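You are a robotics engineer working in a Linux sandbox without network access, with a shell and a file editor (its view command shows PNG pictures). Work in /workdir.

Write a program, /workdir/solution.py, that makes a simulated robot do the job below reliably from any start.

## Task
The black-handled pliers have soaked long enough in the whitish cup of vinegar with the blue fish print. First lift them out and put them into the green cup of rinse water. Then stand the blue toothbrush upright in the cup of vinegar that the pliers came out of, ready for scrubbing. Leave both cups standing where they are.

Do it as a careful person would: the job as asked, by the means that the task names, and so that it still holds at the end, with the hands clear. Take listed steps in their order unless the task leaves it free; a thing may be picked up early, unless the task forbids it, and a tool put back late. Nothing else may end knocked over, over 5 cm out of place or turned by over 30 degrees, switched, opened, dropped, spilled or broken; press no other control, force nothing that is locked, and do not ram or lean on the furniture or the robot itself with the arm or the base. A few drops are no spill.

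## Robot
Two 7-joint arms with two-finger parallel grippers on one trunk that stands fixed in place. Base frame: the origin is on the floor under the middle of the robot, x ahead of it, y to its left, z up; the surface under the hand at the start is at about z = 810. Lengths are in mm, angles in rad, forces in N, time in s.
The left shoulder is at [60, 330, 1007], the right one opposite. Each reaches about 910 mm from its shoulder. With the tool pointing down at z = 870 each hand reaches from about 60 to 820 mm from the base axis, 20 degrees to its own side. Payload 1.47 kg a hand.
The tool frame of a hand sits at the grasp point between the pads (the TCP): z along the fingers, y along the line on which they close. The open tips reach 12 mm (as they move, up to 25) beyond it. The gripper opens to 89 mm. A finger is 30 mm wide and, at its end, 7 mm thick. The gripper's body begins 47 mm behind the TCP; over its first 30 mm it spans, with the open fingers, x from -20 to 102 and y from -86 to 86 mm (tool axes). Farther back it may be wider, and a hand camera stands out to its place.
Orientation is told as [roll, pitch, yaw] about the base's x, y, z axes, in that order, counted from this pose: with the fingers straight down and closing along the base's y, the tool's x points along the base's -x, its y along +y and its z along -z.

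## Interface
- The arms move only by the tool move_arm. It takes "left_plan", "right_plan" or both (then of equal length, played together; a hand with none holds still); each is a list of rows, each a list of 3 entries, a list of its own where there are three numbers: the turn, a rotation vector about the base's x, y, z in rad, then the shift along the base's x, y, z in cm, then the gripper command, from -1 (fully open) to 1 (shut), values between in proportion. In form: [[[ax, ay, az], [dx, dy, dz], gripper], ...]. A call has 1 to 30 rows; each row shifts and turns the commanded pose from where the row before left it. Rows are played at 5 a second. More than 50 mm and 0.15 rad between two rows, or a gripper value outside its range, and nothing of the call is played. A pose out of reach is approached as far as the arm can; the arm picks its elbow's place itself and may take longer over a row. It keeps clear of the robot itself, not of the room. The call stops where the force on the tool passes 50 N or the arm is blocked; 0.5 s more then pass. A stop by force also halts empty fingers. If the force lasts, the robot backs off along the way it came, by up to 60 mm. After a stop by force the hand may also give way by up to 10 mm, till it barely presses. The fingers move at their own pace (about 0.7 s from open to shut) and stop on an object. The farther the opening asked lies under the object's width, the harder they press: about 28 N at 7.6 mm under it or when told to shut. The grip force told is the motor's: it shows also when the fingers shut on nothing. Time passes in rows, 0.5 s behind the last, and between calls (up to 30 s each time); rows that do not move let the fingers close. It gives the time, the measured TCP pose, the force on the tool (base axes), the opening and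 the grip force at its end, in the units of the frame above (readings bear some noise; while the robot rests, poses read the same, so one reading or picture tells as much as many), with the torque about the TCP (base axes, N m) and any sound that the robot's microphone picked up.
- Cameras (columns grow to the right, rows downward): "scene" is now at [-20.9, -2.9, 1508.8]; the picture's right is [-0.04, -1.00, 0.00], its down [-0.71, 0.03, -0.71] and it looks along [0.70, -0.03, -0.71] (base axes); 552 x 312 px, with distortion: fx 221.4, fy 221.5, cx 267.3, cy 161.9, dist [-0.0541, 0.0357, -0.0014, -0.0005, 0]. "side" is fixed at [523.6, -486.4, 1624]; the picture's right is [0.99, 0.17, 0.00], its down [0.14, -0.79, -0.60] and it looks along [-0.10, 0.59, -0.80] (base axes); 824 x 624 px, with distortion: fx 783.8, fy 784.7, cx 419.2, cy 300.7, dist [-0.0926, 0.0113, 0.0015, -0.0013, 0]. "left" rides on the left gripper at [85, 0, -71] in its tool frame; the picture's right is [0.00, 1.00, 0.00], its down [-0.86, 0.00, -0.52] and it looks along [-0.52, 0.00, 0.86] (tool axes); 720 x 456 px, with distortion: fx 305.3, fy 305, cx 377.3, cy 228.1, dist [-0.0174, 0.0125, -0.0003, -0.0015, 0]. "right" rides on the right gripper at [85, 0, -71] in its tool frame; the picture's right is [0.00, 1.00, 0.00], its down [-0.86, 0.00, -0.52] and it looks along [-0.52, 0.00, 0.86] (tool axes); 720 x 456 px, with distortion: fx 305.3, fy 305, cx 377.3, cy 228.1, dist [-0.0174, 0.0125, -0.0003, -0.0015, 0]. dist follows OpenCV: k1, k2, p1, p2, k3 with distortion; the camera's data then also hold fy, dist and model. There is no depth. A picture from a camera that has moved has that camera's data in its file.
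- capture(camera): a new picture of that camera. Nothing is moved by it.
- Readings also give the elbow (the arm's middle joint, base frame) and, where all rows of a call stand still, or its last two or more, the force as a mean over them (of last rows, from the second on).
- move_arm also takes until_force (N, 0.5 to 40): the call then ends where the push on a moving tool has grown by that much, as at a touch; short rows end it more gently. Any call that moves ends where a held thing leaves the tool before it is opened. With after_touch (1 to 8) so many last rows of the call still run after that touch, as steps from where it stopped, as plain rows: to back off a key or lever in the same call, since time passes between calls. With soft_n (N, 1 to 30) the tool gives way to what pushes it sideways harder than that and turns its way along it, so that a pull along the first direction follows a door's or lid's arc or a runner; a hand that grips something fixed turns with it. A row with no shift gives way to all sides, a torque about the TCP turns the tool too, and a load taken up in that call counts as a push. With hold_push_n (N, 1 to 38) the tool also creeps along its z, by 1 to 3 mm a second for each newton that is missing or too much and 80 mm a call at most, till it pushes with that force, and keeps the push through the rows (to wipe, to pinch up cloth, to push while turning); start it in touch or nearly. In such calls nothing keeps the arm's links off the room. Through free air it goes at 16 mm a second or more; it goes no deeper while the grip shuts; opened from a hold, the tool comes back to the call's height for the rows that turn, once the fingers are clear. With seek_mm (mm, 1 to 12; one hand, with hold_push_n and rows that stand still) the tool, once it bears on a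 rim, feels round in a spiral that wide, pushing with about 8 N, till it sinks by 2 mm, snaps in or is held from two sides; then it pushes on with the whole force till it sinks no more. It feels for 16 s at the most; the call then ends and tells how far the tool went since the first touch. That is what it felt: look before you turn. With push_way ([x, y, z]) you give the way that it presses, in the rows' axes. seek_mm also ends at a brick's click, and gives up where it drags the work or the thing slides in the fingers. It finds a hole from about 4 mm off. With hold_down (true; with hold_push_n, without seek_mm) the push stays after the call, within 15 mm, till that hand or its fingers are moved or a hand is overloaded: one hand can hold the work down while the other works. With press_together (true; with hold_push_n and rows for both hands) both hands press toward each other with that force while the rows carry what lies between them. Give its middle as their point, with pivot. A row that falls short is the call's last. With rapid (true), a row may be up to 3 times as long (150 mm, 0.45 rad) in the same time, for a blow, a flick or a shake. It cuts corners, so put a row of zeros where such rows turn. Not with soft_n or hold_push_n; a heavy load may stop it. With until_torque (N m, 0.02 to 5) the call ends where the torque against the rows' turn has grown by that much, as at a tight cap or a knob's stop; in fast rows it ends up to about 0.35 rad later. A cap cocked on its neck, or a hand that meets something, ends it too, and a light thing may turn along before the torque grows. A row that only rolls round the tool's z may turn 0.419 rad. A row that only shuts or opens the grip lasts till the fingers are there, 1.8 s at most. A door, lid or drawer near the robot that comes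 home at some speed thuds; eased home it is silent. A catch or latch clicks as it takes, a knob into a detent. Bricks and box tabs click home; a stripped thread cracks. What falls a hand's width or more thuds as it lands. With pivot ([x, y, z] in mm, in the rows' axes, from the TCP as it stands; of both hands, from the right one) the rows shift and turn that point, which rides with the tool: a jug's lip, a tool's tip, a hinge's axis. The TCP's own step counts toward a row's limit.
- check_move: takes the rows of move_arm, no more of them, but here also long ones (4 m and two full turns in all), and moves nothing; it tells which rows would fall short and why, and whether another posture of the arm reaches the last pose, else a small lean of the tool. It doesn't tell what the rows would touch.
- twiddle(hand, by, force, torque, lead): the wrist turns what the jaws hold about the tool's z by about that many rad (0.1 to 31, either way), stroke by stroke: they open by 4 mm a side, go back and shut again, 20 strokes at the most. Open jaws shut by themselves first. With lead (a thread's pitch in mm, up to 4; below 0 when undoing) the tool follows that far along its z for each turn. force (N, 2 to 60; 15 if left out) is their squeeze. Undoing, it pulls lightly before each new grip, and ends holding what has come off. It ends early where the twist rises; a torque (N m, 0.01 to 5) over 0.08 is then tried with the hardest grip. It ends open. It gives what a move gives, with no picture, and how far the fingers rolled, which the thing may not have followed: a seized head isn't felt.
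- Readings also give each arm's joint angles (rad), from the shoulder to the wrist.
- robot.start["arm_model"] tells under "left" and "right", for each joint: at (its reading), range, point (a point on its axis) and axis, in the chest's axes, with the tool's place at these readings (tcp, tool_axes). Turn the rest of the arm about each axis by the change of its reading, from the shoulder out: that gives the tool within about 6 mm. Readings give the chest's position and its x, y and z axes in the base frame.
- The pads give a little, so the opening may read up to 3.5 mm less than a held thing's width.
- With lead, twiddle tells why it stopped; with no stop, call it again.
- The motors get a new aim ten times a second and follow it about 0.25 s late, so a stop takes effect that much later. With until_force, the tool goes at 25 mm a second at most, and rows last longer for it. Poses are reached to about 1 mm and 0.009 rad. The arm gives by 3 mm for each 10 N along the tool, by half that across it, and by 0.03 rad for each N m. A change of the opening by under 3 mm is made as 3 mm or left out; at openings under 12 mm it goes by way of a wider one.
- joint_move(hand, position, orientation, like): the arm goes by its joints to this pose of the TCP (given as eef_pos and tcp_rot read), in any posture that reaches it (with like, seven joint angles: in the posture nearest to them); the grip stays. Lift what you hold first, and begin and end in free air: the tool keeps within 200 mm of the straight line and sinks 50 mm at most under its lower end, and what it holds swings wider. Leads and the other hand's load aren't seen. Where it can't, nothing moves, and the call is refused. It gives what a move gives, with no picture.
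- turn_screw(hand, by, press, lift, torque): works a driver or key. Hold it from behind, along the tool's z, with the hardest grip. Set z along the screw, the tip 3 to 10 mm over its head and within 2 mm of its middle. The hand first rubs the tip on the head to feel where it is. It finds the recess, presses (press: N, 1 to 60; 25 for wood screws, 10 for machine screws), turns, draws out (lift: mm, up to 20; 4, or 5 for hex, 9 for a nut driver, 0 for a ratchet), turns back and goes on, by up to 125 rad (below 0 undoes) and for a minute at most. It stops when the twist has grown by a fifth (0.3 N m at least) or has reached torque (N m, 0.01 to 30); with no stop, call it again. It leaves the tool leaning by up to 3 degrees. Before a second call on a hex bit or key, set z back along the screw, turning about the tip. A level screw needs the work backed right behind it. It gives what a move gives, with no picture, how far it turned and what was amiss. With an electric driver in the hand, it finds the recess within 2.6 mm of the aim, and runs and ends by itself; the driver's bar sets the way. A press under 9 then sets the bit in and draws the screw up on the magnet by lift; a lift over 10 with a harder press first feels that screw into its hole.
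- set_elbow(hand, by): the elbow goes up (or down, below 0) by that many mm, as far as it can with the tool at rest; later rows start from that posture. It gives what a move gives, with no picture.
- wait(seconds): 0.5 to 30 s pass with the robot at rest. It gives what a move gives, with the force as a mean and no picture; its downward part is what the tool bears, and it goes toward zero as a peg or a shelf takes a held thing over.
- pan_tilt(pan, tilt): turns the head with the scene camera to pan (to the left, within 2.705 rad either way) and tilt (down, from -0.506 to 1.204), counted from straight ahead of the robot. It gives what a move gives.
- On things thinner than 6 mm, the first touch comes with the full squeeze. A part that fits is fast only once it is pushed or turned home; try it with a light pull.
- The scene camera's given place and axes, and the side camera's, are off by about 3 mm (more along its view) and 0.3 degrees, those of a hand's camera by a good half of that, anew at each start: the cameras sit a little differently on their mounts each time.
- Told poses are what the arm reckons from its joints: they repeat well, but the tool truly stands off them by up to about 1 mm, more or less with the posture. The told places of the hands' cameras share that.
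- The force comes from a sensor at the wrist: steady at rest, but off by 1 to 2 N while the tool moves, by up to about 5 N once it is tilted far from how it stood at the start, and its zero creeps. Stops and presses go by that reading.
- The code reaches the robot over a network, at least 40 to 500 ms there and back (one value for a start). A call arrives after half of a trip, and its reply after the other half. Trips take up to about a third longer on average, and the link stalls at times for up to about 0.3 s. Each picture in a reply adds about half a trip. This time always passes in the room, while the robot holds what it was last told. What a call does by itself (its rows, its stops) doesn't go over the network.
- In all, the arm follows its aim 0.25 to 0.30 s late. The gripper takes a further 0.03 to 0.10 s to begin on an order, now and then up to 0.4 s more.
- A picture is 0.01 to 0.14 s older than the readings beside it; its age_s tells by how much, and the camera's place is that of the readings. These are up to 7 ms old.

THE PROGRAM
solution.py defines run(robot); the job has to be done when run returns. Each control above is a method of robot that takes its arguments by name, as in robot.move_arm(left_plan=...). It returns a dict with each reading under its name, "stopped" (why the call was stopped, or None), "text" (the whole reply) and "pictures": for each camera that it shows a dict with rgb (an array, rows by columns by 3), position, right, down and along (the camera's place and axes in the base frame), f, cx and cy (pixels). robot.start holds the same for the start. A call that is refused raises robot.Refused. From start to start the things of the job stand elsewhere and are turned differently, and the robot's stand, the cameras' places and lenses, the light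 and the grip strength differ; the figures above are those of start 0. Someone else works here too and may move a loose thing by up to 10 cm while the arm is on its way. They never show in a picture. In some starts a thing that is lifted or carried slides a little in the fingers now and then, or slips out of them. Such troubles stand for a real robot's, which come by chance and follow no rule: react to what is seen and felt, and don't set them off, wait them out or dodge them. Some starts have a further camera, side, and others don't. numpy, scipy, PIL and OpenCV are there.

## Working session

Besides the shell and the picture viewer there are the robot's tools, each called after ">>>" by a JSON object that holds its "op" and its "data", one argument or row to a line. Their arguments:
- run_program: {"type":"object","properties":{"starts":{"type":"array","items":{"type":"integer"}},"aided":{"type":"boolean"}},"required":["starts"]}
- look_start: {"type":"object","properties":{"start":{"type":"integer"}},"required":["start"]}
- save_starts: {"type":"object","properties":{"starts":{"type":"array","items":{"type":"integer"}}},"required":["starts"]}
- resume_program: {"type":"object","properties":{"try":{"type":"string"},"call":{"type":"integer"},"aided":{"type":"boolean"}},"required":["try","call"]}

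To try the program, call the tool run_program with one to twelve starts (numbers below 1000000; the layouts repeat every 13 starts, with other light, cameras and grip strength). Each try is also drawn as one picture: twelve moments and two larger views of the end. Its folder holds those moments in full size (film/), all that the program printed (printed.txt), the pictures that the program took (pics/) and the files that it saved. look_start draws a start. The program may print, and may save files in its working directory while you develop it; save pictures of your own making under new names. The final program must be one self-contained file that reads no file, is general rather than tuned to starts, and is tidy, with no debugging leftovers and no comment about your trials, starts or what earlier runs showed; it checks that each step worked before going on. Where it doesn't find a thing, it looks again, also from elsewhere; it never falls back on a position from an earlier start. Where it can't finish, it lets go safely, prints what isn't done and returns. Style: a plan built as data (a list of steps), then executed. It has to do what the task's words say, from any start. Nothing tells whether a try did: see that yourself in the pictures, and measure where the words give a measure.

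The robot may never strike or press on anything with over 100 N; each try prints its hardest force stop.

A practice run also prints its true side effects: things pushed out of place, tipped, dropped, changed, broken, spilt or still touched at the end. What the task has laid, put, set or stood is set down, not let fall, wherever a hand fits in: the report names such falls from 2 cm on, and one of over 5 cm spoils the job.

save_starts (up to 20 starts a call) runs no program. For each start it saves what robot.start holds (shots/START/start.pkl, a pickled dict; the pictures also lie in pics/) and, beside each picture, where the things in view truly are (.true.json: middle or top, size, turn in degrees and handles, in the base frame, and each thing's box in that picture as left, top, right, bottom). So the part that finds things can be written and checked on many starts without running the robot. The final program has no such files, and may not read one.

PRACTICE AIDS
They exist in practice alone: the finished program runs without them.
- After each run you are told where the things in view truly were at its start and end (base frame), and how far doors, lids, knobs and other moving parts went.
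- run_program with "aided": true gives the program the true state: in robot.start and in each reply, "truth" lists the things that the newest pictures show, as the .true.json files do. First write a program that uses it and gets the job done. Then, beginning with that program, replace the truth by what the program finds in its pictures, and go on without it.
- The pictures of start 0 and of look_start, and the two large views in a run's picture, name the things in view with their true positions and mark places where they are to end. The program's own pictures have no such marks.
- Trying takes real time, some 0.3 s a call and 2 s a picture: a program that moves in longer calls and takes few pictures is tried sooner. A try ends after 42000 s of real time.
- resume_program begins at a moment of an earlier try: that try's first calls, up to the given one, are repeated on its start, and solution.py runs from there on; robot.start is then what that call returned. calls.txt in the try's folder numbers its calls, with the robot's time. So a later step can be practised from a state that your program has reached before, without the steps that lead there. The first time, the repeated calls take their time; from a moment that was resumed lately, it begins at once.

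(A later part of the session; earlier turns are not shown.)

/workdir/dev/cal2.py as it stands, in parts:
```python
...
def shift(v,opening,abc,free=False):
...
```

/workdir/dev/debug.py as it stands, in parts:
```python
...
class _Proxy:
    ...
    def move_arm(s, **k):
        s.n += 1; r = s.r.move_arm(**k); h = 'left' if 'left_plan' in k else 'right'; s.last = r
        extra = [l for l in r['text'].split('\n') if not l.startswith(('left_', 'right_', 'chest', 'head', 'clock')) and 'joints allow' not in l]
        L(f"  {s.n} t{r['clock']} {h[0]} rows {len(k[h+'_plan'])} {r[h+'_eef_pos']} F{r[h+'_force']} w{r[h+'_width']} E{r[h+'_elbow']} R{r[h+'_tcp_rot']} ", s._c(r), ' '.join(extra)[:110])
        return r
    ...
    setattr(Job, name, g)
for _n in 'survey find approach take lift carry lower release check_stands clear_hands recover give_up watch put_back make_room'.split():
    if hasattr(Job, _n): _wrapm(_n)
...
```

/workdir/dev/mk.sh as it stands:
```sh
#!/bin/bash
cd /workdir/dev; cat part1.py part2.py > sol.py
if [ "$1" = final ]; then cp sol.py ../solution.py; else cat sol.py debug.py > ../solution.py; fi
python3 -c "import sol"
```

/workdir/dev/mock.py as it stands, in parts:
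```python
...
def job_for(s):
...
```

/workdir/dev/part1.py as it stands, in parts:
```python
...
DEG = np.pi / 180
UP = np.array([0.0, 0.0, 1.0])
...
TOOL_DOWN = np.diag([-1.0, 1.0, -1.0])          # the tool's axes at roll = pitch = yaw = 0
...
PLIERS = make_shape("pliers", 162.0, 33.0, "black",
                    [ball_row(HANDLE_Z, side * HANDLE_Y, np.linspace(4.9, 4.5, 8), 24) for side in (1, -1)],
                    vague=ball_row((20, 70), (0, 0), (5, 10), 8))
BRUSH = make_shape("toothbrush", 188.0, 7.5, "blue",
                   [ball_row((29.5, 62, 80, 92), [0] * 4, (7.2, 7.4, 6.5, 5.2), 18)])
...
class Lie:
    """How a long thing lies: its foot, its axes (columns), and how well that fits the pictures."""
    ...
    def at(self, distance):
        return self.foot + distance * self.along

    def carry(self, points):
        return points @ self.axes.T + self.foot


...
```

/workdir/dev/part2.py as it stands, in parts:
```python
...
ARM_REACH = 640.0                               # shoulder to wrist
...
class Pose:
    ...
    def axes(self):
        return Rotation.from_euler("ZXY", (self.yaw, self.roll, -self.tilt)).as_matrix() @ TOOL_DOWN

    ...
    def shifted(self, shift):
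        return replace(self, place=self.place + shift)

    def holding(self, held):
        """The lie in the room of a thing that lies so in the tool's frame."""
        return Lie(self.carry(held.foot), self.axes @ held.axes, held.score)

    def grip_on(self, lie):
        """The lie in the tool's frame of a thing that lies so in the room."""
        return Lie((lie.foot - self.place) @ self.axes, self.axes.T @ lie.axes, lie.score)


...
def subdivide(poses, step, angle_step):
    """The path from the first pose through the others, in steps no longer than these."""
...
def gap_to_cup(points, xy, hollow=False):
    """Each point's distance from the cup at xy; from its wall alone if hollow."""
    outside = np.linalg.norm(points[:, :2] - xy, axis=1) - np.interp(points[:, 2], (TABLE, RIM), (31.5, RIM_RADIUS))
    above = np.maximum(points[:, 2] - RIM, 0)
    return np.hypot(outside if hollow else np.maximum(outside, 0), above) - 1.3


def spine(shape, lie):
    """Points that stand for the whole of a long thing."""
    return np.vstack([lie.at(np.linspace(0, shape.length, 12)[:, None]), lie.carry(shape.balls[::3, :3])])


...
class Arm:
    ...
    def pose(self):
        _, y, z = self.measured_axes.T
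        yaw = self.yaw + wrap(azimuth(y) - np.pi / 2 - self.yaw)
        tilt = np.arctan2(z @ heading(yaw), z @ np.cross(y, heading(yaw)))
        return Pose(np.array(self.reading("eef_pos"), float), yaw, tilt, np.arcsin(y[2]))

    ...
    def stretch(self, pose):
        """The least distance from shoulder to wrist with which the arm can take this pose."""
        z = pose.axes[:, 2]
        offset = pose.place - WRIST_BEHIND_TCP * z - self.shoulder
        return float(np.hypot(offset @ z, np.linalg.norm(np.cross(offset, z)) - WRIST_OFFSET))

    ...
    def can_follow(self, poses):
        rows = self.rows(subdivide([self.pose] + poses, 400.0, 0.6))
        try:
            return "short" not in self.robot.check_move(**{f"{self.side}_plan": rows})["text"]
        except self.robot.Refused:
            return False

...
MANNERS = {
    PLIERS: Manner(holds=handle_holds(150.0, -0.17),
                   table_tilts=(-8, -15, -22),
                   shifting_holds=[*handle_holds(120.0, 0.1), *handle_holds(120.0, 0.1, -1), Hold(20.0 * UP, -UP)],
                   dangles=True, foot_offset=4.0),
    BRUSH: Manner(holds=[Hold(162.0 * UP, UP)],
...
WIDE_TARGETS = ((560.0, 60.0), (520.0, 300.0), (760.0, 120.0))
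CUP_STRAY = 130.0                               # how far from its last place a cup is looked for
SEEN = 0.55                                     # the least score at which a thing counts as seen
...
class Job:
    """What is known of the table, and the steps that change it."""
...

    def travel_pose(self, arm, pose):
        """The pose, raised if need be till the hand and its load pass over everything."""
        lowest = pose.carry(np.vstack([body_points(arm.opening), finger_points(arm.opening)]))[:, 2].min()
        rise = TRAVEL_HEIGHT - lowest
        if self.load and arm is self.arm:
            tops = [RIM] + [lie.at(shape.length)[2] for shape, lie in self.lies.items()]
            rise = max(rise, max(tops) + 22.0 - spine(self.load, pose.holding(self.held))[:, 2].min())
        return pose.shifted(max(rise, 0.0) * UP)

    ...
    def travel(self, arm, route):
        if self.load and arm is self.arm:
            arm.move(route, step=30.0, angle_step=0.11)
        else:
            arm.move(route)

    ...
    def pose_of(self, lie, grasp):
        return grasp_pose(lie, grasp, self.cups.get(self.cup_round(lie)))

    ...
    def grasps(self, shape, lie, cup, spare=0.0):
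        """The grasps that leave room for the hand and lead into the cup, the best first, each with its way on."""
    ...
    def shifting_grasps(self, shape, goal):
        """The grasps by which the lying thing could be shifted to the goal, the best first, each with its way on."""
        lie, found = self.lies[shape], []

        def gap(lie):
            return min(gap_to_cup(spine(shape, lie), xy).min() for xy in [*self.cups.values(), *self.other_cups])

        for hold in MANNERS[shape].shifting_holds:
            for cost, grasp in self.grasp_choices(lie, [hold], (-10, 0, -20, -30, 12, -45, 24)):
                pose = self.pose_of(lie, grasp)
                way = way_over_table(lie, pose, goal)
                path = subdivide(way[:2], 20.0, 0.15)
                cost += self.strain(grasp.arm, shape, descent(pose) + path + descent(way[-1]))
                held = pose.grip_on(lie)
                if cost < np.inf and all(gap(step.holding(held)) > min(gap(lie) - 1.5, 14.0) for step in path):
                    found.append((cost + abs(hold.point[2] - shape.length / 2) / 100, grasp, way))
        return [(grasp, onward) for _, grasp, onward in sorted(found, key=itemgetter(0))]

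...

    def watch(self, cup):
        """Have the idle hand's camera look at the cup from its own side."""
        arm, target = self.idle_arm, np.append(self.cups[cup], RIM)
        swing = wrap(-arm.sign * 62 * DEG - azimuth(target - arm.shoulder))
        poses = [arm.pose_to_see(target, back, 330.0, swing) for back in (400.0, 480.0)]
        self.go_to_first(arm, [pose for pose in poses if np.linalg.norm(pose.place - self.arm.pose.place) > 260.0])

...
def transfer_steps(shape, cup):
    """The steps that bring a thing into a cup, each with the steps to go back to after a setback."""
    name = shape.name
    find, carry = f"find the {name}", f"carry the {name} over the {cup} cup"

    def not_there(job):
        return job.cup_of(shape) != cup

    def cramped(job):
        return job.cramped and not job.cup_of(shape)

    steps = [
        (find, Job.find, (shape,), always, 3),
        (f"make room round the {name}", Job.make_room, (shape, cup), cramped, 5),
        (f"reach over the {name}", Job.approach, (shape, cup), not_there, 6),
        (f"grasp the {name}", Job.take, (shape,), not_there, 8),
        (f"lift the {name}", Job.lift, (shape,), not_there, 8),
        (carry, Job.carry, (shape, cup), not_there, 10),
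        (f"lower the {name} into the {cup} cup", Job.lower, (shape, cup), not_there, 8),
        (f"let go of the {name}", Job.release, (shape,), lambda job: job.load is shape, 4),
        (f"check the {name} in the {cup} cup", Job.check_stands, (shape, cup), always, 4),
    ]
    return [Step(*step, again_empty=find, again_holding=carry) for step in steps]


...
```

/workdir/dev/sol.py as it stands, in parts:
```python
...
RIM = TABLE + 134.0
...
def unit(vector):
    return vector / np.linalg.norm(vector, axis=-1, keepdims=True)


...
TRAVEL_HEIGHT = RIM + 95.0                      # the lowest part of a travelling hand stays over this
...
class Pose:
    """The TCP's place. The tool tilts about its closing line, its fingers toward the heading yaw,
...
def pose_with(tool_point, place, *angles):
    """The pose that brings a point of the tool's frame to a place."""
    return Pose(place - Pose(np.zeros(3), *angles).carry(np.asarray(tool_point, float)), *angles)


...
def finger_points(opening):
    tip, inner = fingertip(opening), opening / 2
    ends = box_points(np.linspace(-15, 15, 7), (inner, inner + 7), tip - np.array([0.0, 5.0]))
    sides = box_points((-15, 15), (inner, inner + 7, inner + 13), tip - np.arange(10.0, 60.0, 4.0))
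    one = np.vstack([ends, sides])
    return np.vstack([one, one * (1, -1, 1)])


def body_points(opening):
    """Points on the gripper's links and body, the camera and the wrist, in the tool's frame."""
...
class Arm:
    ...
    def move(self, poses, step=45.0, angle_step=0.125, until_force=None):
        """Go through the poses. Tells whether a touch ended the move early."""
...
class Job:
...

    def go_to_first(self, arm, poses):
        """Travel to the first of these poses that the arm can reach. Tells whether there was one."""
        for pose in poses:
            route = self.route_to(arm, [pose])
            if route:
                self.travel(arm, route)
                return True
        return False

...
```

View /workdir/dev/m2.png

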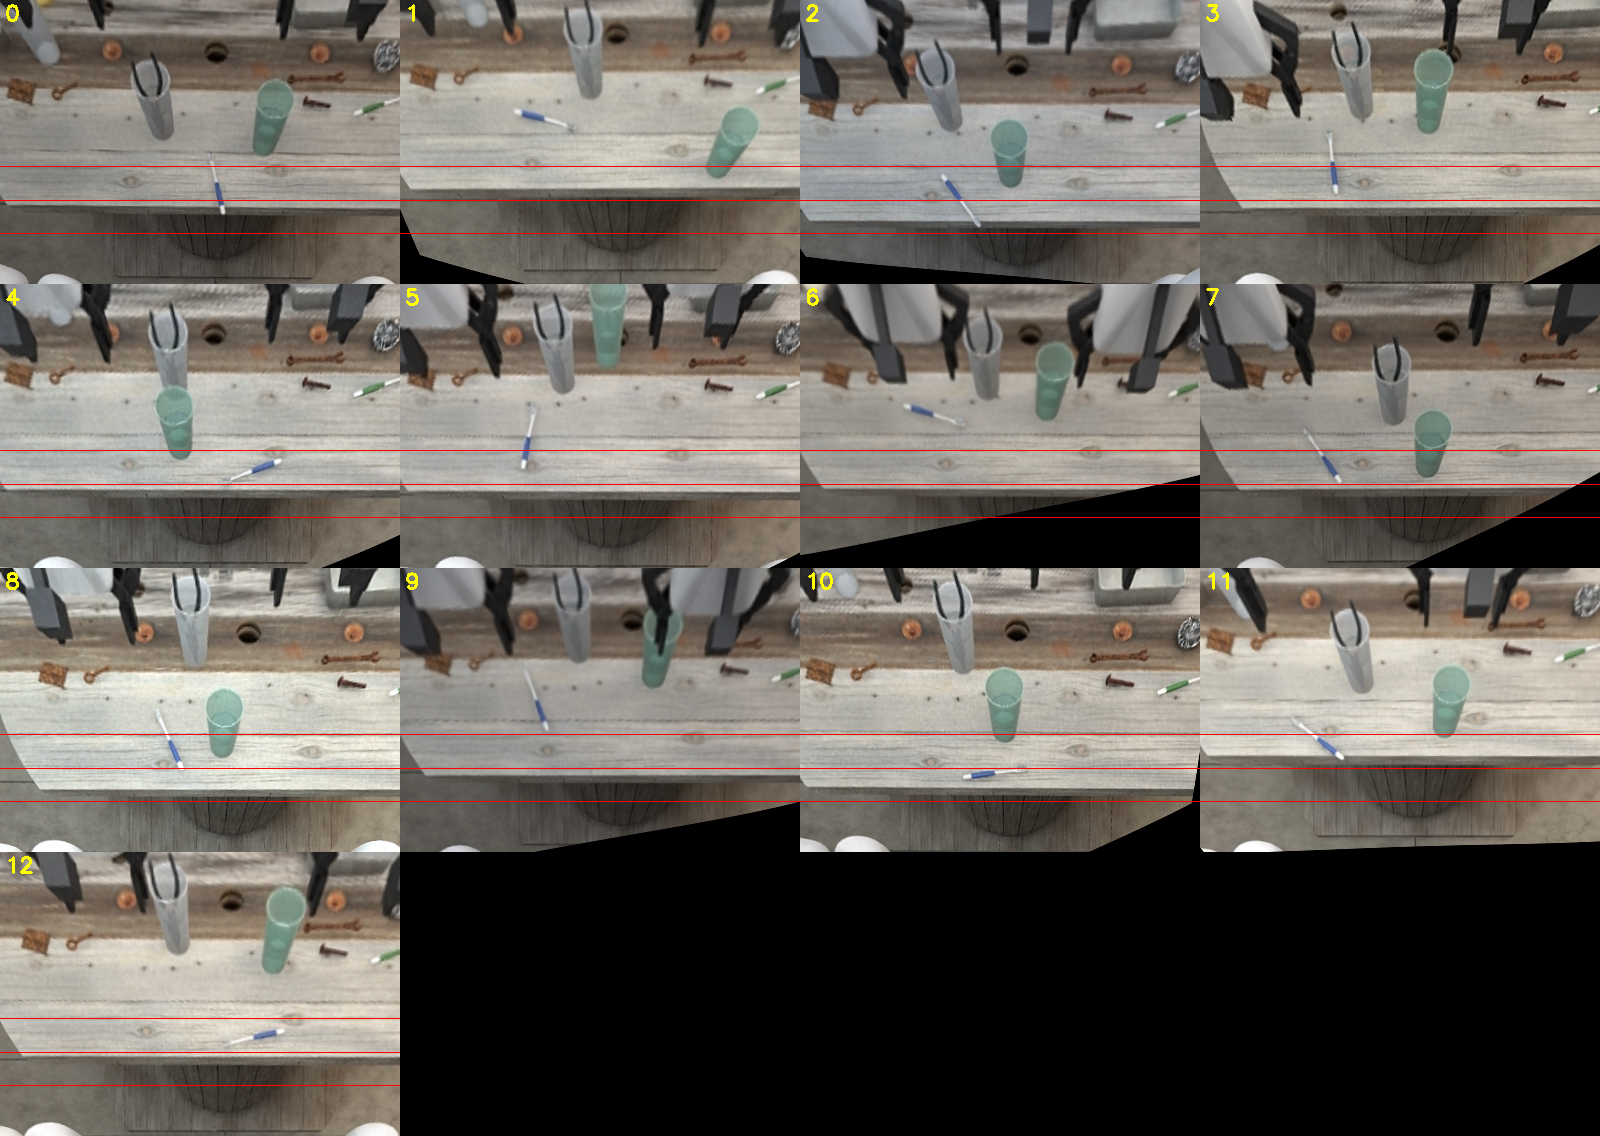

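```bash
cd /workdir/dev; cp part1.py part1_v7.py; cp part2.py part2_v7.py; cp ../solution.py final_v7.py
python3 - <<'E'
s=open('part2.py').read()
s=s.replace('''CUP_STRAY = 130.0 ''','''INLAND = 560.0                                  # a thing this far ahead of the robot is well clear of the table's edge
CUP_STRAY = 130.0 ''')
s=s.replace('''    def travel_pose(self, arm, pose):
''','''    def gap_to_cups(self, shape, lie):
        return min(gap_to_cup(spine(shape, lie), xy).min() for xy in [*self.cups.values(), *self.other_cups])

    def travel_pose(self, arm, pose):
''')
old=s[s.index("        lie, found = self.lies[shape], []\n\n        def gap(lie):"):s.index("        for hold in MANNERS[shape].shifting_holds:")]
s=s.replace(old,'''        lie, found = self.lies[shape], []
        least = min(self.gap_to_cups(shape, lie) - 1.5, 14.0)
''')
s=s.replace("all(gap(step.holding(held)) > min(gap(lie) - 1.5, 14.0) for step in path):","all(self.gap_to_cups(shape, step.holding(held)) > least for step in path):")
s=s.replace('''    def watch(self, cup):
''','''    def draw_in(self, shape):
        """Bring a thing lifted near the table's edge in over the table, as far as the cups leave room."""
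        arm, start = self.arm, self.arm.pose

        def room(pose):
            return min(self.room(arm, [pose], arm.opening, shape), self.gap_to_cups(shape, pose.holding(self.held)))

        wanted = min(INLAND - spine(shape, start.holding(self.held))[:, 0].min(), 180.0)
        least = min(room(start) - 1.5, 25.0)
        shifts = product(np.arange(wanted, 20.0, -20.0), range(-150, 151, 30))
        for x, y in sorted(shifts, key=lambda shift: 0.3 * abs(shift[1]) - shift[0]):
            goal = start.shifted((x, y, 0.0))
            top = self.travel_pose(arm, goal)
            if max(arm.stretch(goal), arm.stretch(top)) < ARM_REACH - 10.0 and room(goal) > 35.0 \\
                    and all(room(pose) > least for pose in subdivide([start, goal, top], 15.0, 1.0)) \\
                    and arm.can_follow([goal, top]):
                self.travel(arm, [goal])
                return

    def watch(self, cup):
''')
s=s.replace('''    steps = [
        (find,''','''    def off_table(job):
        return job.load is shape and not job.origin

    steps = [
        (find,''')
s=s.replace('''        (carry, Job.carry''','''        (f"bring the {name} in from the table's edge", Job.draw_in, (shape,), off_table, 8),
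        (carry, Job.carry''')
open('part2.py','w').write(s)
d=open('debug.py').read()
d=d.replace("take lift carry","take lift draw_in carry")
open('debug.py','w').write(d)
E
./mk.sh final; cp final_v7.py ../solution.py
cat > inl.py <<'E'
from mock import *
EDGE=[375,435,335,355,380,380,378,385,335,378,340,432,388]
def put(arm,pose):
    arm.readings[arm.side+'_eef_pos']=pose.place.tolist()
    arm.readings[arm.side+'_tcp_rot']=Rotation.from_matrix(pose.axes@TOOL_DOWN.T).as_euler('xyz').tolist(); arm.yaw=pose.yaw
    arm.readings[arm.side+'_width']=12.0
Arm.can_follow=lambda s,p:True
for s in range(13):
    j=job_for(s); j.lies[PLIERS]=Lie(np.append(j.cups['rinse'],813),np.eye(3))
    l=j.lies[BRUSH]; g=j.grasps(BRUSH,l,'vinegar')
    if not g: print(s,'none'); continue
    g=g[0][0]; p=j.pose_of(l,g); j.arm=g.arm; j.load=BRUSH; j.held=p.grip_on(l); del j.lies[BRUSH]
    o=f'{s} {g.arm.side} yaw {p.yaw/DEG:.0f}'
    for draw in (0,1):
        put(g.arm,p.shifted(60*UP)); log=[]
        j.travel=lambda arm,route:(log.append([arm.pose]+route),put(arm,route[-1]))
        t=time.time()
        if draw: j.draw_in(BRUSH)
        t=time.time()-t
        sh=g.arm.pose.place-p.place
        j.carry(BRUSH,'vinegar'); r=log[-1]; path=subdivide(r,20,0.1)
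        m=np.array([q.holding(j.held).at(85) for q in path]); e=min(spine(BRUSH,q.holding(j.held))[:,0].min() for q in path)
        o+=f' | shift {sh[:2]} {t:.1f}s corners {len(r)} mid-in first {m[0,0]-EDGE[s]:.0f} least {m[:,0].min()-EDGE[s]:.0f} end-in {e-EDGE[s]:.0f} top {m[:,2].max()-810:.0f} entry {j.entry_yaw/DEG:.0f}'
    print(o)
E
python3 inl.py
```

```text
0 left yaw 13 | shift [0. 0.] 0.0s corners 6 mid-in first 63 least 63 end-in -20 top 271 entry -2 | shift [0. 0.] 0.0s corners 6 mid-in first 63 least 63 end-in -20 top 271 entry -2
1 left yaw 255 | shift [0. 0.] 0.0s corners 14 mid-in first 202 least -28 end-in -109 top 271 entry 9 | shift [0. 0.] 0.0s corners 14 mid-in first 202 least -28 end-in -109 top 271 entry 9
2 left yaw 217 | shift [0. 0.] 0.0s corners 10 mid-in first 62 least 62 end-in -20 top 271 entry 2 | shift [180. 150.] 0.0s corners 10 mid-in first 242 least 242 end-in 160 top 271 entry 2
3 left yaw 7 | shift [0. 0.] 0.0s corners 6 mid-in first 148 least 148 end-in 64 top 271 entry 0 | shift [41.3 60. ] 0.0s corners 6 mid-in first 189 least 189 end-in 105 top 271 entry 0
4 left yaw 110 | shift [0. 0.] 0.0s corners 7 mid-in first 55 least 55 end-in 20 top 271 entry 26 | shift [159.8   0. ] 0.0s corners 9 mid-in first 215 least 6 end-in -68 top 271 entry 26
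5 left yaw -10 | shift [0. 0.] 0.0s corners 6 mid-in first 146 least 146 end-in 62 top 271 entry 0 | shift [0. 0.] 0.0s corners 6 mid-in first 146 least 146 end-in 62 top 271 entry 0
6 left yaw 253 | shift [0. 0.] 0.0s corners 14 mid-in first 223 least 27 end-in -55 top 271 entry -7 | shift [0. 0.] 0.0s corners 14 mid-in first 223 least 27 end-in -55 top 271 entry -7
7 left yaw 34 | shift [0. 0.] 0.0s corners 6 mid-in first 80 least 80 end-in 9 top 271 entry 3 | shift [85.8  0. ] 0.0s corners 6 mid-in first 165 least 165 end-in 94 top 271 entry 3
8 left yaw 23 | shift [0. 0.] 0.0s corners 6 mid-in first 127 least 127 end-in 49 top 271 entry -7 | shift [76.4  0. ] 0.0s corners 6 mid-in first 203 least 203 end-in 125 top 271 entry -7
9 left yaw 20 | shift [0. 0.] 0.0s corners 7 mid-in first 212 least 41 end-in -41 top 271 entry -3 | shift [0. 0.] 0.0s corners 7 mid-in first 212 least 41 end-in -41 top 271 entry -3
10 left yaw 278 | shift [0. 0.] 0.0s corners 15 mid-in first 31 least 31 end-in -26 top 271 entry 0 | shift [0. 0.] 0.1s corners 15 mid-in first 31 least 31 end-in -26 top 271 entry 0
11 left yaw 52 | shift [0. 0.] 0.0s corners 6 mid-in first 39 least 39 end-in -13 top 271 entry -1 | shift [121.5   0. ] 0.0s corners 6 mid-in first 160 least 159 end-in 99 top 271 entry -1
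12 left yaw 102 | shift [0. 0.] 0.0s corners 7 mid-in first 48 least 48 end-in 27 top 271 entry 11 | shift [125.3   0. ] 0.0s corners 9 mid-in first 173 least -8 end-in -88 top 271 entry 11
```

```bash
cd /workdir/dev; python3 - <<'E'
s=open('part2.py').read()
old=s[s.index("    def travel_pose(self, arm, pose):"):s.index("    def go_to_first(")]
new='''    def loaded(self, arm):
        return self.load is not None and arm is self.arm

    def travel_pose(self, arm, pose):
        """The pose, raised if need be till the hand and its load pass over everything."""
        lowest = pose.carry(np.vstack([body_points(arm.opening), finger_points(arm.opening)]))[:, 2].min()
        rise = TRAVEL_HEIGHT - lowest
        if self.loaded(arm):
            tops = [RIM] + [lie.at(shape.length)[2] for shape, lie in self.lies.items()]
            rise = max(rise, max(tops) + 22.0 - spine(self.load, pose.holding(self.held))[:, 2].min())
        return pose.shifted(max(rise, 0.0) * UP)

    def routes(self, arm, goal):
        """Routes over the things to the goal: straight, and with the wrist's turn made nearer the shoulder,
        though with a load as far in over the table as can be."""
        start = arm.pose
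        outward = unit((start.place + goal.place - 2 * arm.shoulder) * (1, 1, 0))
        level_start, level_goal = (pose_with(20.0 * UP, pose.carry(20.0 * UP), pose.yaw, 0.0) for pose in (start, goal))
        choices = [[start, goal], [start, level_start, level_goal], [start, level_start, goal], [start, level_goal]]
        for reach in (600.0, 560.0, 500.0, 430.0) if self.loaded(arm) else (430.0,):
            hub = np.append((arm.shoulder + reach * outward)[:2], 1100.0)
            choices += [[first, Pose(hub, start.yaw, 0.0), Pose(hub, goal.yaw, 0.0), last]
                        for first, last in product((start, level_start), (goal, level_goal))]
        for corners in choices:
            route = [self.travel_pose(arm, pose) for pose in corners[:1] + subdivide(corners, 400.0, 0.6)] + [goal]
            if max(arm.stretch(pose) for pose in route) < ARM_REACH:
                yield route

    def route_to(self, arm, poses):
        """A route to the first of the poses from which the arm can go on through the others, or None."""
        for route in islice(self.routes(arm, poses[0]), 12 if self.loaded(arm) else 3):
            if self.room(arm, subdivide(route[-2:], 25.0, 0.2), arm.opening, self.load) > 3.0 \\
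                    and arm.can_follow(route + poses[1:]):
                return route
        return None

    def travel(self, arm, route):
        if self.loaded(arm):
            arm.move(route, step=30.0, angle_step=0.11)
        else:
            arm.move(route)

'''
s=s.replace(old,new)
s=s.replace("range(-150, 151, 30))","range(-240, 241, 30))").replace("room(goal) > 35.0","room(goal) > 25.0")
open('part2.py','w').write(s)
E
cat part1.py part2.py > sol.py; python3 inl.py | cut -d'|' -f1,3
```

```text
0 left yaw 13 | shift [40. 30.] 0.0s corners 6 mid-in first 103 least 103 end-in 20 top 271 entry -2
1 left yaw 255 | shift [0. 0.] 0.0s corners 14 mid-in first 202 least 132 end-in 51 top 271 entry 9
2 left yaw 217 | shift [180.  90.] 0.0s corners 10 mid-in first 242 least 242 end-in 160 top 271 entry 2
3 left yaw 7 | shift [41.3 30. ] 0.0s corners 6 mid-in first 189 least 189 end-in 105 top 271 entry 0
4 left yaw 110 | shift [159.8   0. ] 0.0s corners 9 mid-in first 215 least 156 end-in 82 top 271 entry 26
5 left yaw -10 | shift [0. 0.] 0.0s corners 6 mid-in first 146 least 146 end-in 62 top 271 entry 0
6 left yaw 253 | shift [0. 0.] 0.0s corners 14 mid-in first 223 least 188 end-in 106 top 271 entry -7
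7 left yaw 34 | shift [85.8  0. ] 0.0s corners 6 mid-in first 165 least 165 end-in 94 top 271 entry 3
8 left yaw 23 | shift [76.4  0. ] 0.0s corners 6 mid-in first 203 least 203 end-in 125 top 271 entry -7
9 left yaw 20 | shift [0. 0.] 0.0s corners 7 mid-in first 212 least 206 end-in 124 top 271 entry -3
10 left yaw 278 | shift [0. 0.] 0.1s corners 15 mid-in first 31 least 31 end-in 19 top 271 entry 0
11 left yaw 52 | shift [121.5   0. ] 0.0s corners 6 mid-in first 160 least 159 end-in 99 top 271 entry -1
12 left yaw 102 | shift [145.3 -30. ] 0.0s corners 9 mid-in first 193 least 139 end-in 58 top 271 entry 11
```

```bash
cd /workdir/dev; python3 - <<'E'
s=open('part2.py').read()
old=s[s.index("        shifts = product(np.arange(wanted"):s.index("    def watch(self, cup):")]
new='''        ways = product(np.arange(wanted, 20.0, -20.0), range(-240, 241, 30), (0.5, 0.0))
        for x, y, share in sorted(ways, key=lambda way: 0.3 * abs(way[1]) - way[0]):
            corner, goal = start.shifted((share * x, (1 - share) * y, 0.0)), start.shifted((x, y, 0.0))
            way = [corner, goal, self.travel_pose(arm, goal)]
            if max(arm.stretch(pose) for pose in way) < ARM_REACH - 10.0 and room(goal) > 25.0 \\
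                    and all(room(pose) > least for pose in subdivide([start] + way, 15.0, 1.0)) \\
                    and arm.can_follow(way):
                self.travel(arm, [corner, goal])
                return

'''
s=s.replace(old,new)
open('part2.py','w').write(s)
E
cat part1.py part2.py > sol.py; python3 inl.py | cut -d'|' -f1,3
```

```text
0 left yaw 13 | shift [40. 30.] 0.1s corners 6 mid-in first 103 least 103 end-in 20 top 271 entry -2
1 left yaw 255 | shift [0. 0.] 0.0s corners 14 mid-in first 202 least 132 end-in 51 top 271 entry 9
2 left yaw 217 | shift [180.  90.] 0.0s corners 10 mid-in first 242 least 242 end-in 160 top 271 entry 2
3 left yaw 7 | shift [41.3 30. ] 0.1s corners 6 mid-in first 189 least 189 end-in 105 top 271 entry 0
4 left yaw 110 | shift [159.8   0. ] 0.0s corners 9 mid-in first 215 least 156 end-in 82 top 271 entry 26
5 left yaw -10 | shift [0. 0.] 0.1s corners 6 mid-in first 146 least 146 end-in 62 top 271 entry 0
6 left yaw 253 | shift [0. 0.] 0.0s corners 14 mid-in first 223 least 188 end-in 106 top 271 entry -7
7 left yaw 34 | shift [85.8  0. ] 0.1s corners 6 mid-in first 165 least 165 end-in 94 top 271 entry 3
8 left yaw 23 | shift [76.4  0. ] 0.1s corners 6 mid-in first 203 least 203 end-in 125 top 271 entry -7
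9 left yaw 20 | shift [0. 0.] 0.0s corners 7 mid-in first 212 least 206 end-in 124 top 271 entry -3
10 left yaw 278 | shift [ 40. -30.] 0.2s corners 15 mid-in first 71 least 71 end-in 59 top 271 entry 0
11 left yaw 52 | shift [121.5   0. ] 0.0s corners 6 mid-in first 160 least 159 end-in 99 top 271 entry -1
12 left yaw 102 | shift [145.3 -30. ] 0.0s corners 9 mid-in first 193 least 139 end-in 58 top 271 entry 11
```

```bash
cd /workdir/dev; python3 - <<'E'
s=open('part2.py').read()
s=s.replace('''        ways = product(np.arange(wanted, 20.0, -20.0), range(-240, 241, 30), (0.5, 0.0))
        for x, y, share in sorted(ways, key=lambda way: 0.3 * abs(way[1]) - way[0]):
            corner, goal = start.shifted((share * x, (1 - share) * y, 0.0)), start.shifted((x, y, 0.0))
''','''        shifts = [(x, y) for x, y in product(np.arange(wanted, 20.0, -20.0), range(-150, 151, 30)) if abs(y) < 2 * x]
        for (x, y), share in product(sorted(shifts, key=lambda shift: 0.3 * abs(shift[1]) - shift[0]), (0.5, 0.0)):
            corner, goal = start.shifted((share * x, (1 - share) * y, 0.0)), start.shifted((x, y, 0.0))
''')
open('part2.py','w').write(s)
E
./mk.sh; python3 inl.py | cut -d'|' -f1,3; awk 'length>120' sol.py; cat scores.py | head -30; cat elbow.py | head -40
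```

```text
0 left yaw 13 | shift [40. 30.] 0.1s corners 6 mid-in first 103 least 103 end-in 20 top 271 entry -2
1 left yaw 255 | shift [0. 0.] 0.0s corners 14 mid-in first 202 least 132 end-in 51 top 271 entry 9
2 left yaw 217 | shift [180.  90.] 0.0s corners 10 mid-in first 242 least 242 end-in 160 top 271 entry 2
3 left yaw 7 | shift [41.3 30. ] 0.0s corners 6 mid-in first 189 least 189 end-in 105 top 271 entry 0
4 left yaw 110 | shift [159.8   0. ] 0.0s corners 9 mid-in first 215 least 156 end-in 82 top 271 entry 26
5 left yaw -10 | shift [0. 0.] 0.0s corners 6 mid-in first 146 least 146 end-in 62 top 271 entry 0
6 left yaw 253 | shift [0. 0.] 0.0s corners 14 mid-in first 223 least 188 end-in 106 top 271 entry -7
7 left yaw 34 | shift [85.8  0. ] 0.0s corners 6 mid-in first 165 least 165 end-in 94 top 271 entry 3
8 left yaw 23 | shift [76.4  0. ] 0.0s corners 6 mid-in first 203 least 203 end-in 125 top 271 entry -7
9 left yaw 20 | shift [0. 0.] 0.0s corners 7 mid-in first 212 least 206 end-in 124 top 271 entry -3
10 left yaw 278 | shift [ 40. -30.] 0.1s corners 15 mid-in first 71 least 71 end-in 59 top 271 entry 0
11 left yaw 52 | shift [121.5   0. ] 0.0s corners 6 mid-in first 160 least 159 end-in 99 top 271 entry -1
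12 left yaw 102 | shift [145.3 -30. ] 0.0s corners 9 mid-in first 193 least 139 end-in 58 top 271 entry 11
import re,glob,sys,numpy as np,collections
D=collections.defaultdict(list)
for f in sorted(sum((glob.glob(f'/workdir/runs/{a}_*/log.txt') for a in sys.argv[1:]),[])):
    step=''
    for l in open(f):
        if l.startswith('=='): step=' '.join(l.split()[1:3])
        m=re.search(r'(find_\w+) foot.* s([\d.]+)',l)
        if m: D[step,m.group(1)].append((float(m.group(2)),f.split('/')[-2][4:]))
        if l.startswith('    cups'):
            for g,s in re.findall(r'([GW])\[.*?\]([\d.]+)',l): D[step,'cup'+g].append((float(s),f.split('/')[-2][4:]))
for k,v in sorted(D.items()):
    v.sort(); print(k,len(v),'median',np.median([a for a,_ in v]),'low',v[:4])
import re,glob,sys,numpy as np
from scipy.spatial.transform import Rotation as R
for f in sorted(glob.glob(f'/workdir/runs/{sys.argv[1]}_*/log.txt')):
    cups={}; worst=(1e9,); low=(1e9,); step=''
    for l in open(f):
        if l.startswith('=='): step=l.strip()
        for n,c in re.findall(r'(rins|fish)\[([-\d,]+)\]',l): cups[n]=np.array(eval(c),float)[:2]
        m=re.search(r'^\s+(\d+) t\S+ (\w) rows \d+ (\[.*?\]) F.*E(\[.*?\]) R(\[.*?\])',l)
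        if not m: continue
        p,e,r=(np.array(eval(m.group(i))) for i in (3,4,5))
        z=(R.from_euler('xyz',r).as_matrix()@np.diag([-1,1,-1.]))[:,2]
        w=p-247*z
        seg=e+np.linspace(0,1,20)[:,None]*(w-e)
        for c in cups.values():
            g=np.hypot(np.maximum(np.linalg.norm(seg[:,:2]-c,axis=1)-45,0),np.maximum(seg[:,2]-980,0)).min()
            if g<worst[0]: worst=(round(g),m.group(1),step,e.round().tolist(),w.round().tolist())
        if e[2]<low[0]: low=(e[2],m.group(1),step,e.round().tolist())
    print(f.split('/')[-2],worst,low)
```

>>> {"op": "run_program", "data": {
  "starts": [104,105,106,107,108,110,111,112,113,114,115,116],
  "aided": true
}}

```text
start 104: the program ran to its end; ended at 143 s after 83 calls; force stops 0; side effects: none; picture: runs/030_start104/film.png
truly, at the start (base frame, mm): long-nose pliers middle [622.0, 154.0, 889.0], turned -155.0 degrees; rinse cup middle [567.0, -144.0, 877.0], turned 76.0 degrees; blue toothbrush middle [448.0, -2.0, 818.0], turned 13.0 degrees; soak cup top [611.0, 160.0, 814.0], turned -90.0 degrees; pliers handle middle [613.0, 178.0, 893.0], turned to -0.0 degrees (shut 0.0, open 42.0); fish print cup middle [611.0, 160.0, 877.0], turned -90.0 degrees
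truly, at the end (base frame, mm): long-nose pliers middle [574.0, -164.0, 893.0], turned 155.0 degrees; rinse cup middle [567.0, -145.0, 877.0], turned 77.0 degrees; blue toothbrush middle [641.0, 161.0, 907.0], turned -7.0 degrees
truly, parts that move: pliers handle turns from 0 (shut) to 42 (open) degrees: -0 at the start, -0 to 0.2 on the way, 0.2 at the end
The pliers are in the rinse cup and the toothbrush stands in the vinegar cup.

start 105: the program ran to its end; ended at 165 s after 92 calls; force stops 0; side effects: none; picture: runs/030_start105/film.png
truly, at the start (base frame, mm): long-nose pliers middle [741.0, 72.0, 889.0], turned -155.0 degrees; rinse cup middle [492.0, -301.0, 877.0], turned 39.0 degrees; blue toothbrush middle [634.0, 214.0, 818.0], turned -105.0 degrees; soak cup top [730.0, 78.0, 814.0], turned -90.0 degrees
truly, at the end (base frame, mm): long-nose pliers middle [499.0, -320.0, 893.0], turned 154.0 degrees; rinse cup middle [492.0, -301.0, 877.0], turned 39.0 degrees; blue toothbrush middle [758.0, 73.0, 907.0], turned -12.0 degrees; soak cup top [730.0, 78.0, 814.0], turned -90.0 degrees; pliers handle middle [516.0, -300.0, 897.0], turned to 0.2 degrees (shut 0.0, open 42.0)
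truly, parts that move: pliers handle turns from 0 (shut) to 42 (open) degrees: -0 at the start, -0 to 0.3 on the way, 0.2 at the end
The pliers are in the rinse cup and the toothbrush stands in the vinegar cup.

start 106: the program ran to its end; ended at 141 s after 85 calls; force stops 0; side effects: none; picture: runs/030_start106/film.png
truly, at the start (base frame, mm): long-nose pliers middle [641.0, 191.0, 889.0], turned -155.0 degrees; rinse cup middle [464.0, 18.0, 877.0], turned 54.0 degrees; blue toothbrush middle [389.0, 166.0, 818.0], turned -143.0 degrees; soak cup top [630.0, 197.0, 814.0], turned -90.0 degrees; pliers handle middle [632.0, 215.0, 893.0], turned to -0.0 degrees (shut 0.0, open 42.0)
truly, at the end (base frame, mm): long-nose pliers middle [479.0, 3.0, 893.0], turned -179.0 degrees; rinse cup middle [464.0, 18.0, 877.0], turned 55.0 degrees; blue toothbrush middle [659.0, 197.0, 907.0], turned 2.0 degrees; soak cup top [630.0, 197.0, 814.0], turned -90.0 degrees
truly, parts that move: pliers handle turns from 0 (shut) to 42 (open) degrees: -0 at the start, -0 to 0.2 on the way, 0.2 at the end
The pliers are in the rinse cup and the toothbrush stands in the vinegar cup.

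start 107: the program ran to its end; ended at 419 s after 270 calls; force stops 0; side effects: none; picture: runs/030_start107/film.png
truly, at the start (base frame, mm): long-nose pliers middle [691.0, 158.0, 889.0], turned -155.0 degrees; rinse cup middle [636.0, -36.0, 877.0], turned 148.0 degrees; blue toothbrush middle [513.0, 250.0, 818.0], turned 7.0 degrees; soak cup top [680.0, 164.0, 814.0], turned -90.0 degrees
truly, at the end (base frame, mm): long-nose pliers middle [651.0, -49.0, 893.0], turned -175.0 degrees; rinse cup middle [636.0, -36.0, 877.0], turned 148.0 degrees; blue toothbrush middle [709.0, 162.0, 907.0], turned 2.0 degrees; soak cup top [680.0, 165.0, 814.0], turned -90.0 degrees
truly, parts that move: pliers handle turns from 0 (shut) to 42 (open) degrees: -0 at the start, -0 to 0.3 on the way, 0.3 at the end; dial turns from 0 (shut) to 355 (open) degrees: 0 at the start, 0 to 0 on the way, 0 at the end
grasp the toothbrush: the place of the toothbrush has changed
reach over the toothbrush: no grasp of the toothbrush is in reach
lift the toothbrush: the left arm was stopped: stopped in row 3 (left hand): the held thing left the tool; the commanded pose is now the measured one
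bring the toothbrush in from the table's edge: the left arm was stopped: stopped in row 5 (left hand): the held thing left the tool; the commanded pose is now the measured one
reach over the toothbrush: no grasp of the toothbrush is in reach
bring the toothbrush in from the table's edge: the left arm was stopped: stopped in row 5 (left hand): the held thing left the tool; the commanded pose is now the measured one
bring the toothbrush in from the table's edge: the left arm was stopped: stopped in row 6 (left hand): the held thing left the tool; the commanded pose is now the measured one
The pliers are in the rinse cup and the toothbrush stands in the vinegar cup.

start 108: the program ran to its end; ended at 164 s after 86 calls; force stops 0; side effects: none; picture: runs/030_start108/film.png
truly, at the start (base frame, mm): long-nose pliers middle [691.0, 110.0, 889.0], turned -155.0 degrees; rinse cup middle [504.0, 102.0, 877.0], turned -46.0 degrees; blue toothbrush middle [432.0, -109.0, 818.0], turned 110.0 degrees
truly, at the end (base frame, mm): long-nose pliers middle [524.0, 100.0, 893.0], turned -135.0 degrees; rinse cup middle [504.0, 102.0, 877.0], turned -46.0 degrees; blue toothbrush middle [706.0, 127.0, 907.0], turned 22.0 degrees
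truly, parts that move: pliers handle turns from 0 (shut) to 42 (open) degrees: -0 at the start, -0 to 0.4 on the way, 0.4 at the end
The pliers are in the rinse cup and the toothbrush stands in the vinegar cup.

start 110: the program ran to its end; ended at 201 s after 111 calls; force stops 0; side effects: none; picture: runs/030_start110/film.png
truly, at the start (base frame, mm): long-nose pliers middle [691.0, 73.0, 889.0], turned -155.0 degrees; rinse cup middle [619.0, -99.0, 877.0], turned -88.0 degrees; blue toothbrush middle [598.0, 238.0, 818.0], turned -107.0 degrees
truly, at the end (base frame, mm): long-nose pliers middle [630.0, -117.0, 893.0], turned 171.0 degrees; rinse cup middle [619.0, -99.0, 877.0], turned -88.0 degrees; blue toothbrush middle [708.0, 85.0, 907.0], turned -2.0 degrees
truly, parts that move: pliers handle turns from 0 (shut) to 42 (open) degrees: -0 at the start, -0 to 0.2 on the way, 0.2 at the end
lift the toothbrush: the left arm was stopped: stopped in row 3 (left hand): the held thing left the tool; the commanded pose is now the measured one
The pliers are in the rinse cup and the toothbrush stands in the vinegar cup.

start 111: the program ran to its end; ended at 154 s after 84 calls; force stops 0; side effects: none; picture: runs/030_start111/film.png
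truly, at the start (base frame, mm): long-nose pliers middle [612.0, 54.0, 889.0], turned -155.0 degrees; rinse cup middle [446.0, -38.0, 877.0], turned 35.0 degrees; blue toothbrush middle [473.0, 270.0, 818.0], turned 34.0 degrees; pliers handle middle [603.0, 78.0, 893.0], turned to -0.0 degrees (shut 0.0, open 42.0); fish print cup middle [601.0, 60.0, 877.0], turned -90.0 degrees
truly, at the end (base frame, mm): long-nose pliers middle [455.0, -57.0, 893.0], turned 157.0 degrees; rinse cup middle [445.0, -40.0, 877.0], turned 37.0 degrees; blue toothbrush middle [629.0, 57.0, 907.0], turned -2.0 degrees
truly, parts that move: pliers handle turns from 0 (shut) to 42 (open) degrees: -0 at the start, -0 to 0.3 on the way, 0 at the end; dial turns from 0 (shut) to 355 (open) degrees: 0 at the start, 0 to 0 on the way, 0 at the end
The pliers are in the rinse cup and the toothbrush stands in the vinegar cup.

start 112: the program ran to its end; ended at 161 s after 98 calls; force stops 0; side effects: none; picture: runs/030_start112/film.png
truly, at the start (base frame, mm): long-nose pliers middle [737.0, 54.0, 889.0], turned -155.0 degrees; rinse cup middle [458.0, -20.0, 877.0], turned -56.0 degrees; blue toothbrush middle [471.0, 135.0, 818.0], turned 24.0 degrees; soak cup top [726.0, 60.0, 814.0], turned -90.0 degrees
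truly, at the end (base frame, mm): long-nose pliers middle [472.0, -35.0, 893.0], turned -180.0 degrees; rinse cup middle [458.0, -20.0, 877.0], turned -56.0 degrees; blue toothbrush middle [757.0, 63.0, 908.0], turned 5.0 degrees; soak cup top [726.0, 60.0, 814.0], turned -90.0 degrees
truly, parts that move: pliers handle turns from 0 (shut) to 42 (open) degrees: -0 at the start, -0 to 0.2 on the way, 0.2 at the end
grasp the toothbrush: the toothbrush did not show under the hand
The pliers are in the rinse cup and the toothbrush stands in the vinegar cup.

start 113: the program ran to its end; ended at 168 s after 81 calls; force stops 0; side effects: none; picture: runs/030_start113/film.png
truly, at the start (base frame, mm): long-nose pliers middle [759.0, 104.0, 889.0], turned -155.0 degrees; rinse cup middle [674.0, -112.0, 877.0], turned -38.0 degrees; blue toothbrush middle [599.0, 236.0, 818.0], turned 21.0 degrees; soak cup top [748.0, 110.0, 814.0], turned -90.0 degrees
truly, at the end (base frame, mm): long-nose pliers middle [688.0, -126.0, 893.0], turned 179.0 degrees; rinse cup middle [674.0, -112.0, 877.0], turned -38.0 degrees; blue toothbrush middle [777.0, 108.0, 907.0], turned 2.0 degrees; soak cup top [748.0, 110.0, 814.0], turned -90.0 degrees
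truly, parts that move: pliers handle turns from 0 (shut) to 42 (open) degrees: -0 at the start, -0 to 0.2 on the way, 0.2 at the end
The pliers are in the rinse cup and the toothbrush stands in the vinegar cup.

start 114: the program ran to its end; ended at 145 s after 83 calls; force stops 0; side effects: none; picture: runs/030_start114/film.png
truly, at the start (base frame, mm): long-nose pliers middle [709.0, 154.0, 889.0], turned -155.0 degrees; rinse cup middle [498.0, 37.0, 877.0], turned -95.0 degrees; blue toothbrush middle [372.0, 65.0, 818.0], turned -82.0 degrees; soak cup top [698.0, 160.0, 814.0], turned -90.0 degrees
truly, at the end (base frame, mm): long-nose pliers middle [519.0, 33.0, 893.0], turned -147.0 degrees; rinse cup middle [498.0, 37.0, 877.0], turned -95.0 degrees; blue toothbrush middle [726.0, 161.0, 907.0], turned 3.0 degrees; soak cup top [698.0, 160.0, 814.0], turned -90.0 degrees
truly, parts that move: pliers handle turns from 0 (shut) to 42 (open) degrees: -0 at the start, -0 to 0.3 on the way, 0.2 at the end
The pliers are in the rinse cup and the toothbrush stands in the vinegar cup.

start 115: the program ran to its end; ended at 175 s after 91 calls; force stops 0; side effects: none; picture: runs/030_start115/film.png
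truly, at the start (base frame, mm): long-nose pliers middle [659.0, 154.0, 889.0], turned -155.0 degrees; rinse cup middle [518.0, -86.0, 877.0], turned 87.0 degrees; blue toothbrush middle [477.0, 289.0, 818.0], turned 52.0 degrees; soak cup top [648.0, 160.0, 814.0], turned -90.0 degrees
truly, at the end (base frame, mm): long-nose pliers middle [525.0, -105.0, 893.0], turned 157.0 degrees; rinse cup middle [518.0, -86.0, 877.0], turned 87.0 degrees; blue toothbrush middle [675.0, 157.0, 907.0], turned -6.0 degrees; soak cup top [648.0, 160.0, 814.0], turned -90.0 degrees
truly, parts that move: pliers handle turns from 0 (shut) to 42 (open) degrees: -0 at the start, -0 to 0.2 on the way, 0.2 at the end; dial turns from 0 (shut) to 355 (open) degrees: 0 at the start, 0 to 0 on the way, 0 at the end
grasp the toothbrush: the place of the toothbrush has changed
The pliers are in the rinse cup and the toothbrush stands in the vinegar cup.

start 116: the program ran to its end; ended at 116 s after 240 calls; force stops 0; side effects: pliers arm is still touched; picture: runs/030_start116/film.png
truly, at the start (base frame, mm): long-nose pliers middle [726.0, 104.0, 889.0], turned -155.0 degrees; rinse cup middle [660.0, -174.0, 877.0], turned -153.0 degrees; blue toothbrush middle [434.0, -113.0, 818.0], turned 102.0 degrees; soak cup top [715.0, 110.0, 814.0], turned -90.0 degrees
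truly, at the end (base frame, mm): long-nose pliers middle [714.0, 98.0, 1054.0], turned -88.0 degrees; rinse cup middle [660.0, -174.0, 877.0], turned -153.0 degrees; blue toothbrush middle [434.0, -113.0, 818.0], turned 102.0 degrees; soak cup top [715.0, 110.0, 814.0], turned -90.0 degrees; pliers handle middle [712.0, 124.0, 1057.0], turned to 0.8 degrees (shut 0.0, open 42.0); fish print cup middle [715.0, 110.0, 877.0], turned -90.0 degrees; eye bolt middle [720.0, 400.0, 814.0], turned -60.0 degrees
truly, parts that move: pliers handle turns from 0 (shut) to 42 (open) degrees: -0 at the start, -0 to 0.8 on the way, 0.8 at the end
lower the pliers into the rinse cup: the rinse cup is not where it was
lower the pliers into the rinse cup: the rinse cup is not where it was
lower the pliers into the rinse cup: the rinse cup is not where it was
lower the pliers into the rinse cup: the rinse cup is not where it was
lower the pliers into the rinse cup: the rinse cup is not where it was
lower the pliers into the rinse cup: the rinse cup is not where it was
lower the pliers into the rinse cup: the rinse cup is not where it was
lower the pliers into the rinse cup: the rinse cup is not where it was
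Not done: lower the pliers into the rinse cup; let go of the pliers; check the pliers in the rinse cup; find the toothbrush; make room round the toothbrush; reach over the toothbrush; grasp the toothbrush; lift the toothbrush; bring the toothbrush in from the table's edge; carry the toothbrush over the vinegar cup; lower the toothbrush into the vinegar cup; let go of the toothbrush; check the toothbrush in the vinegar cup; check the pliers once more; take the hands clear
```

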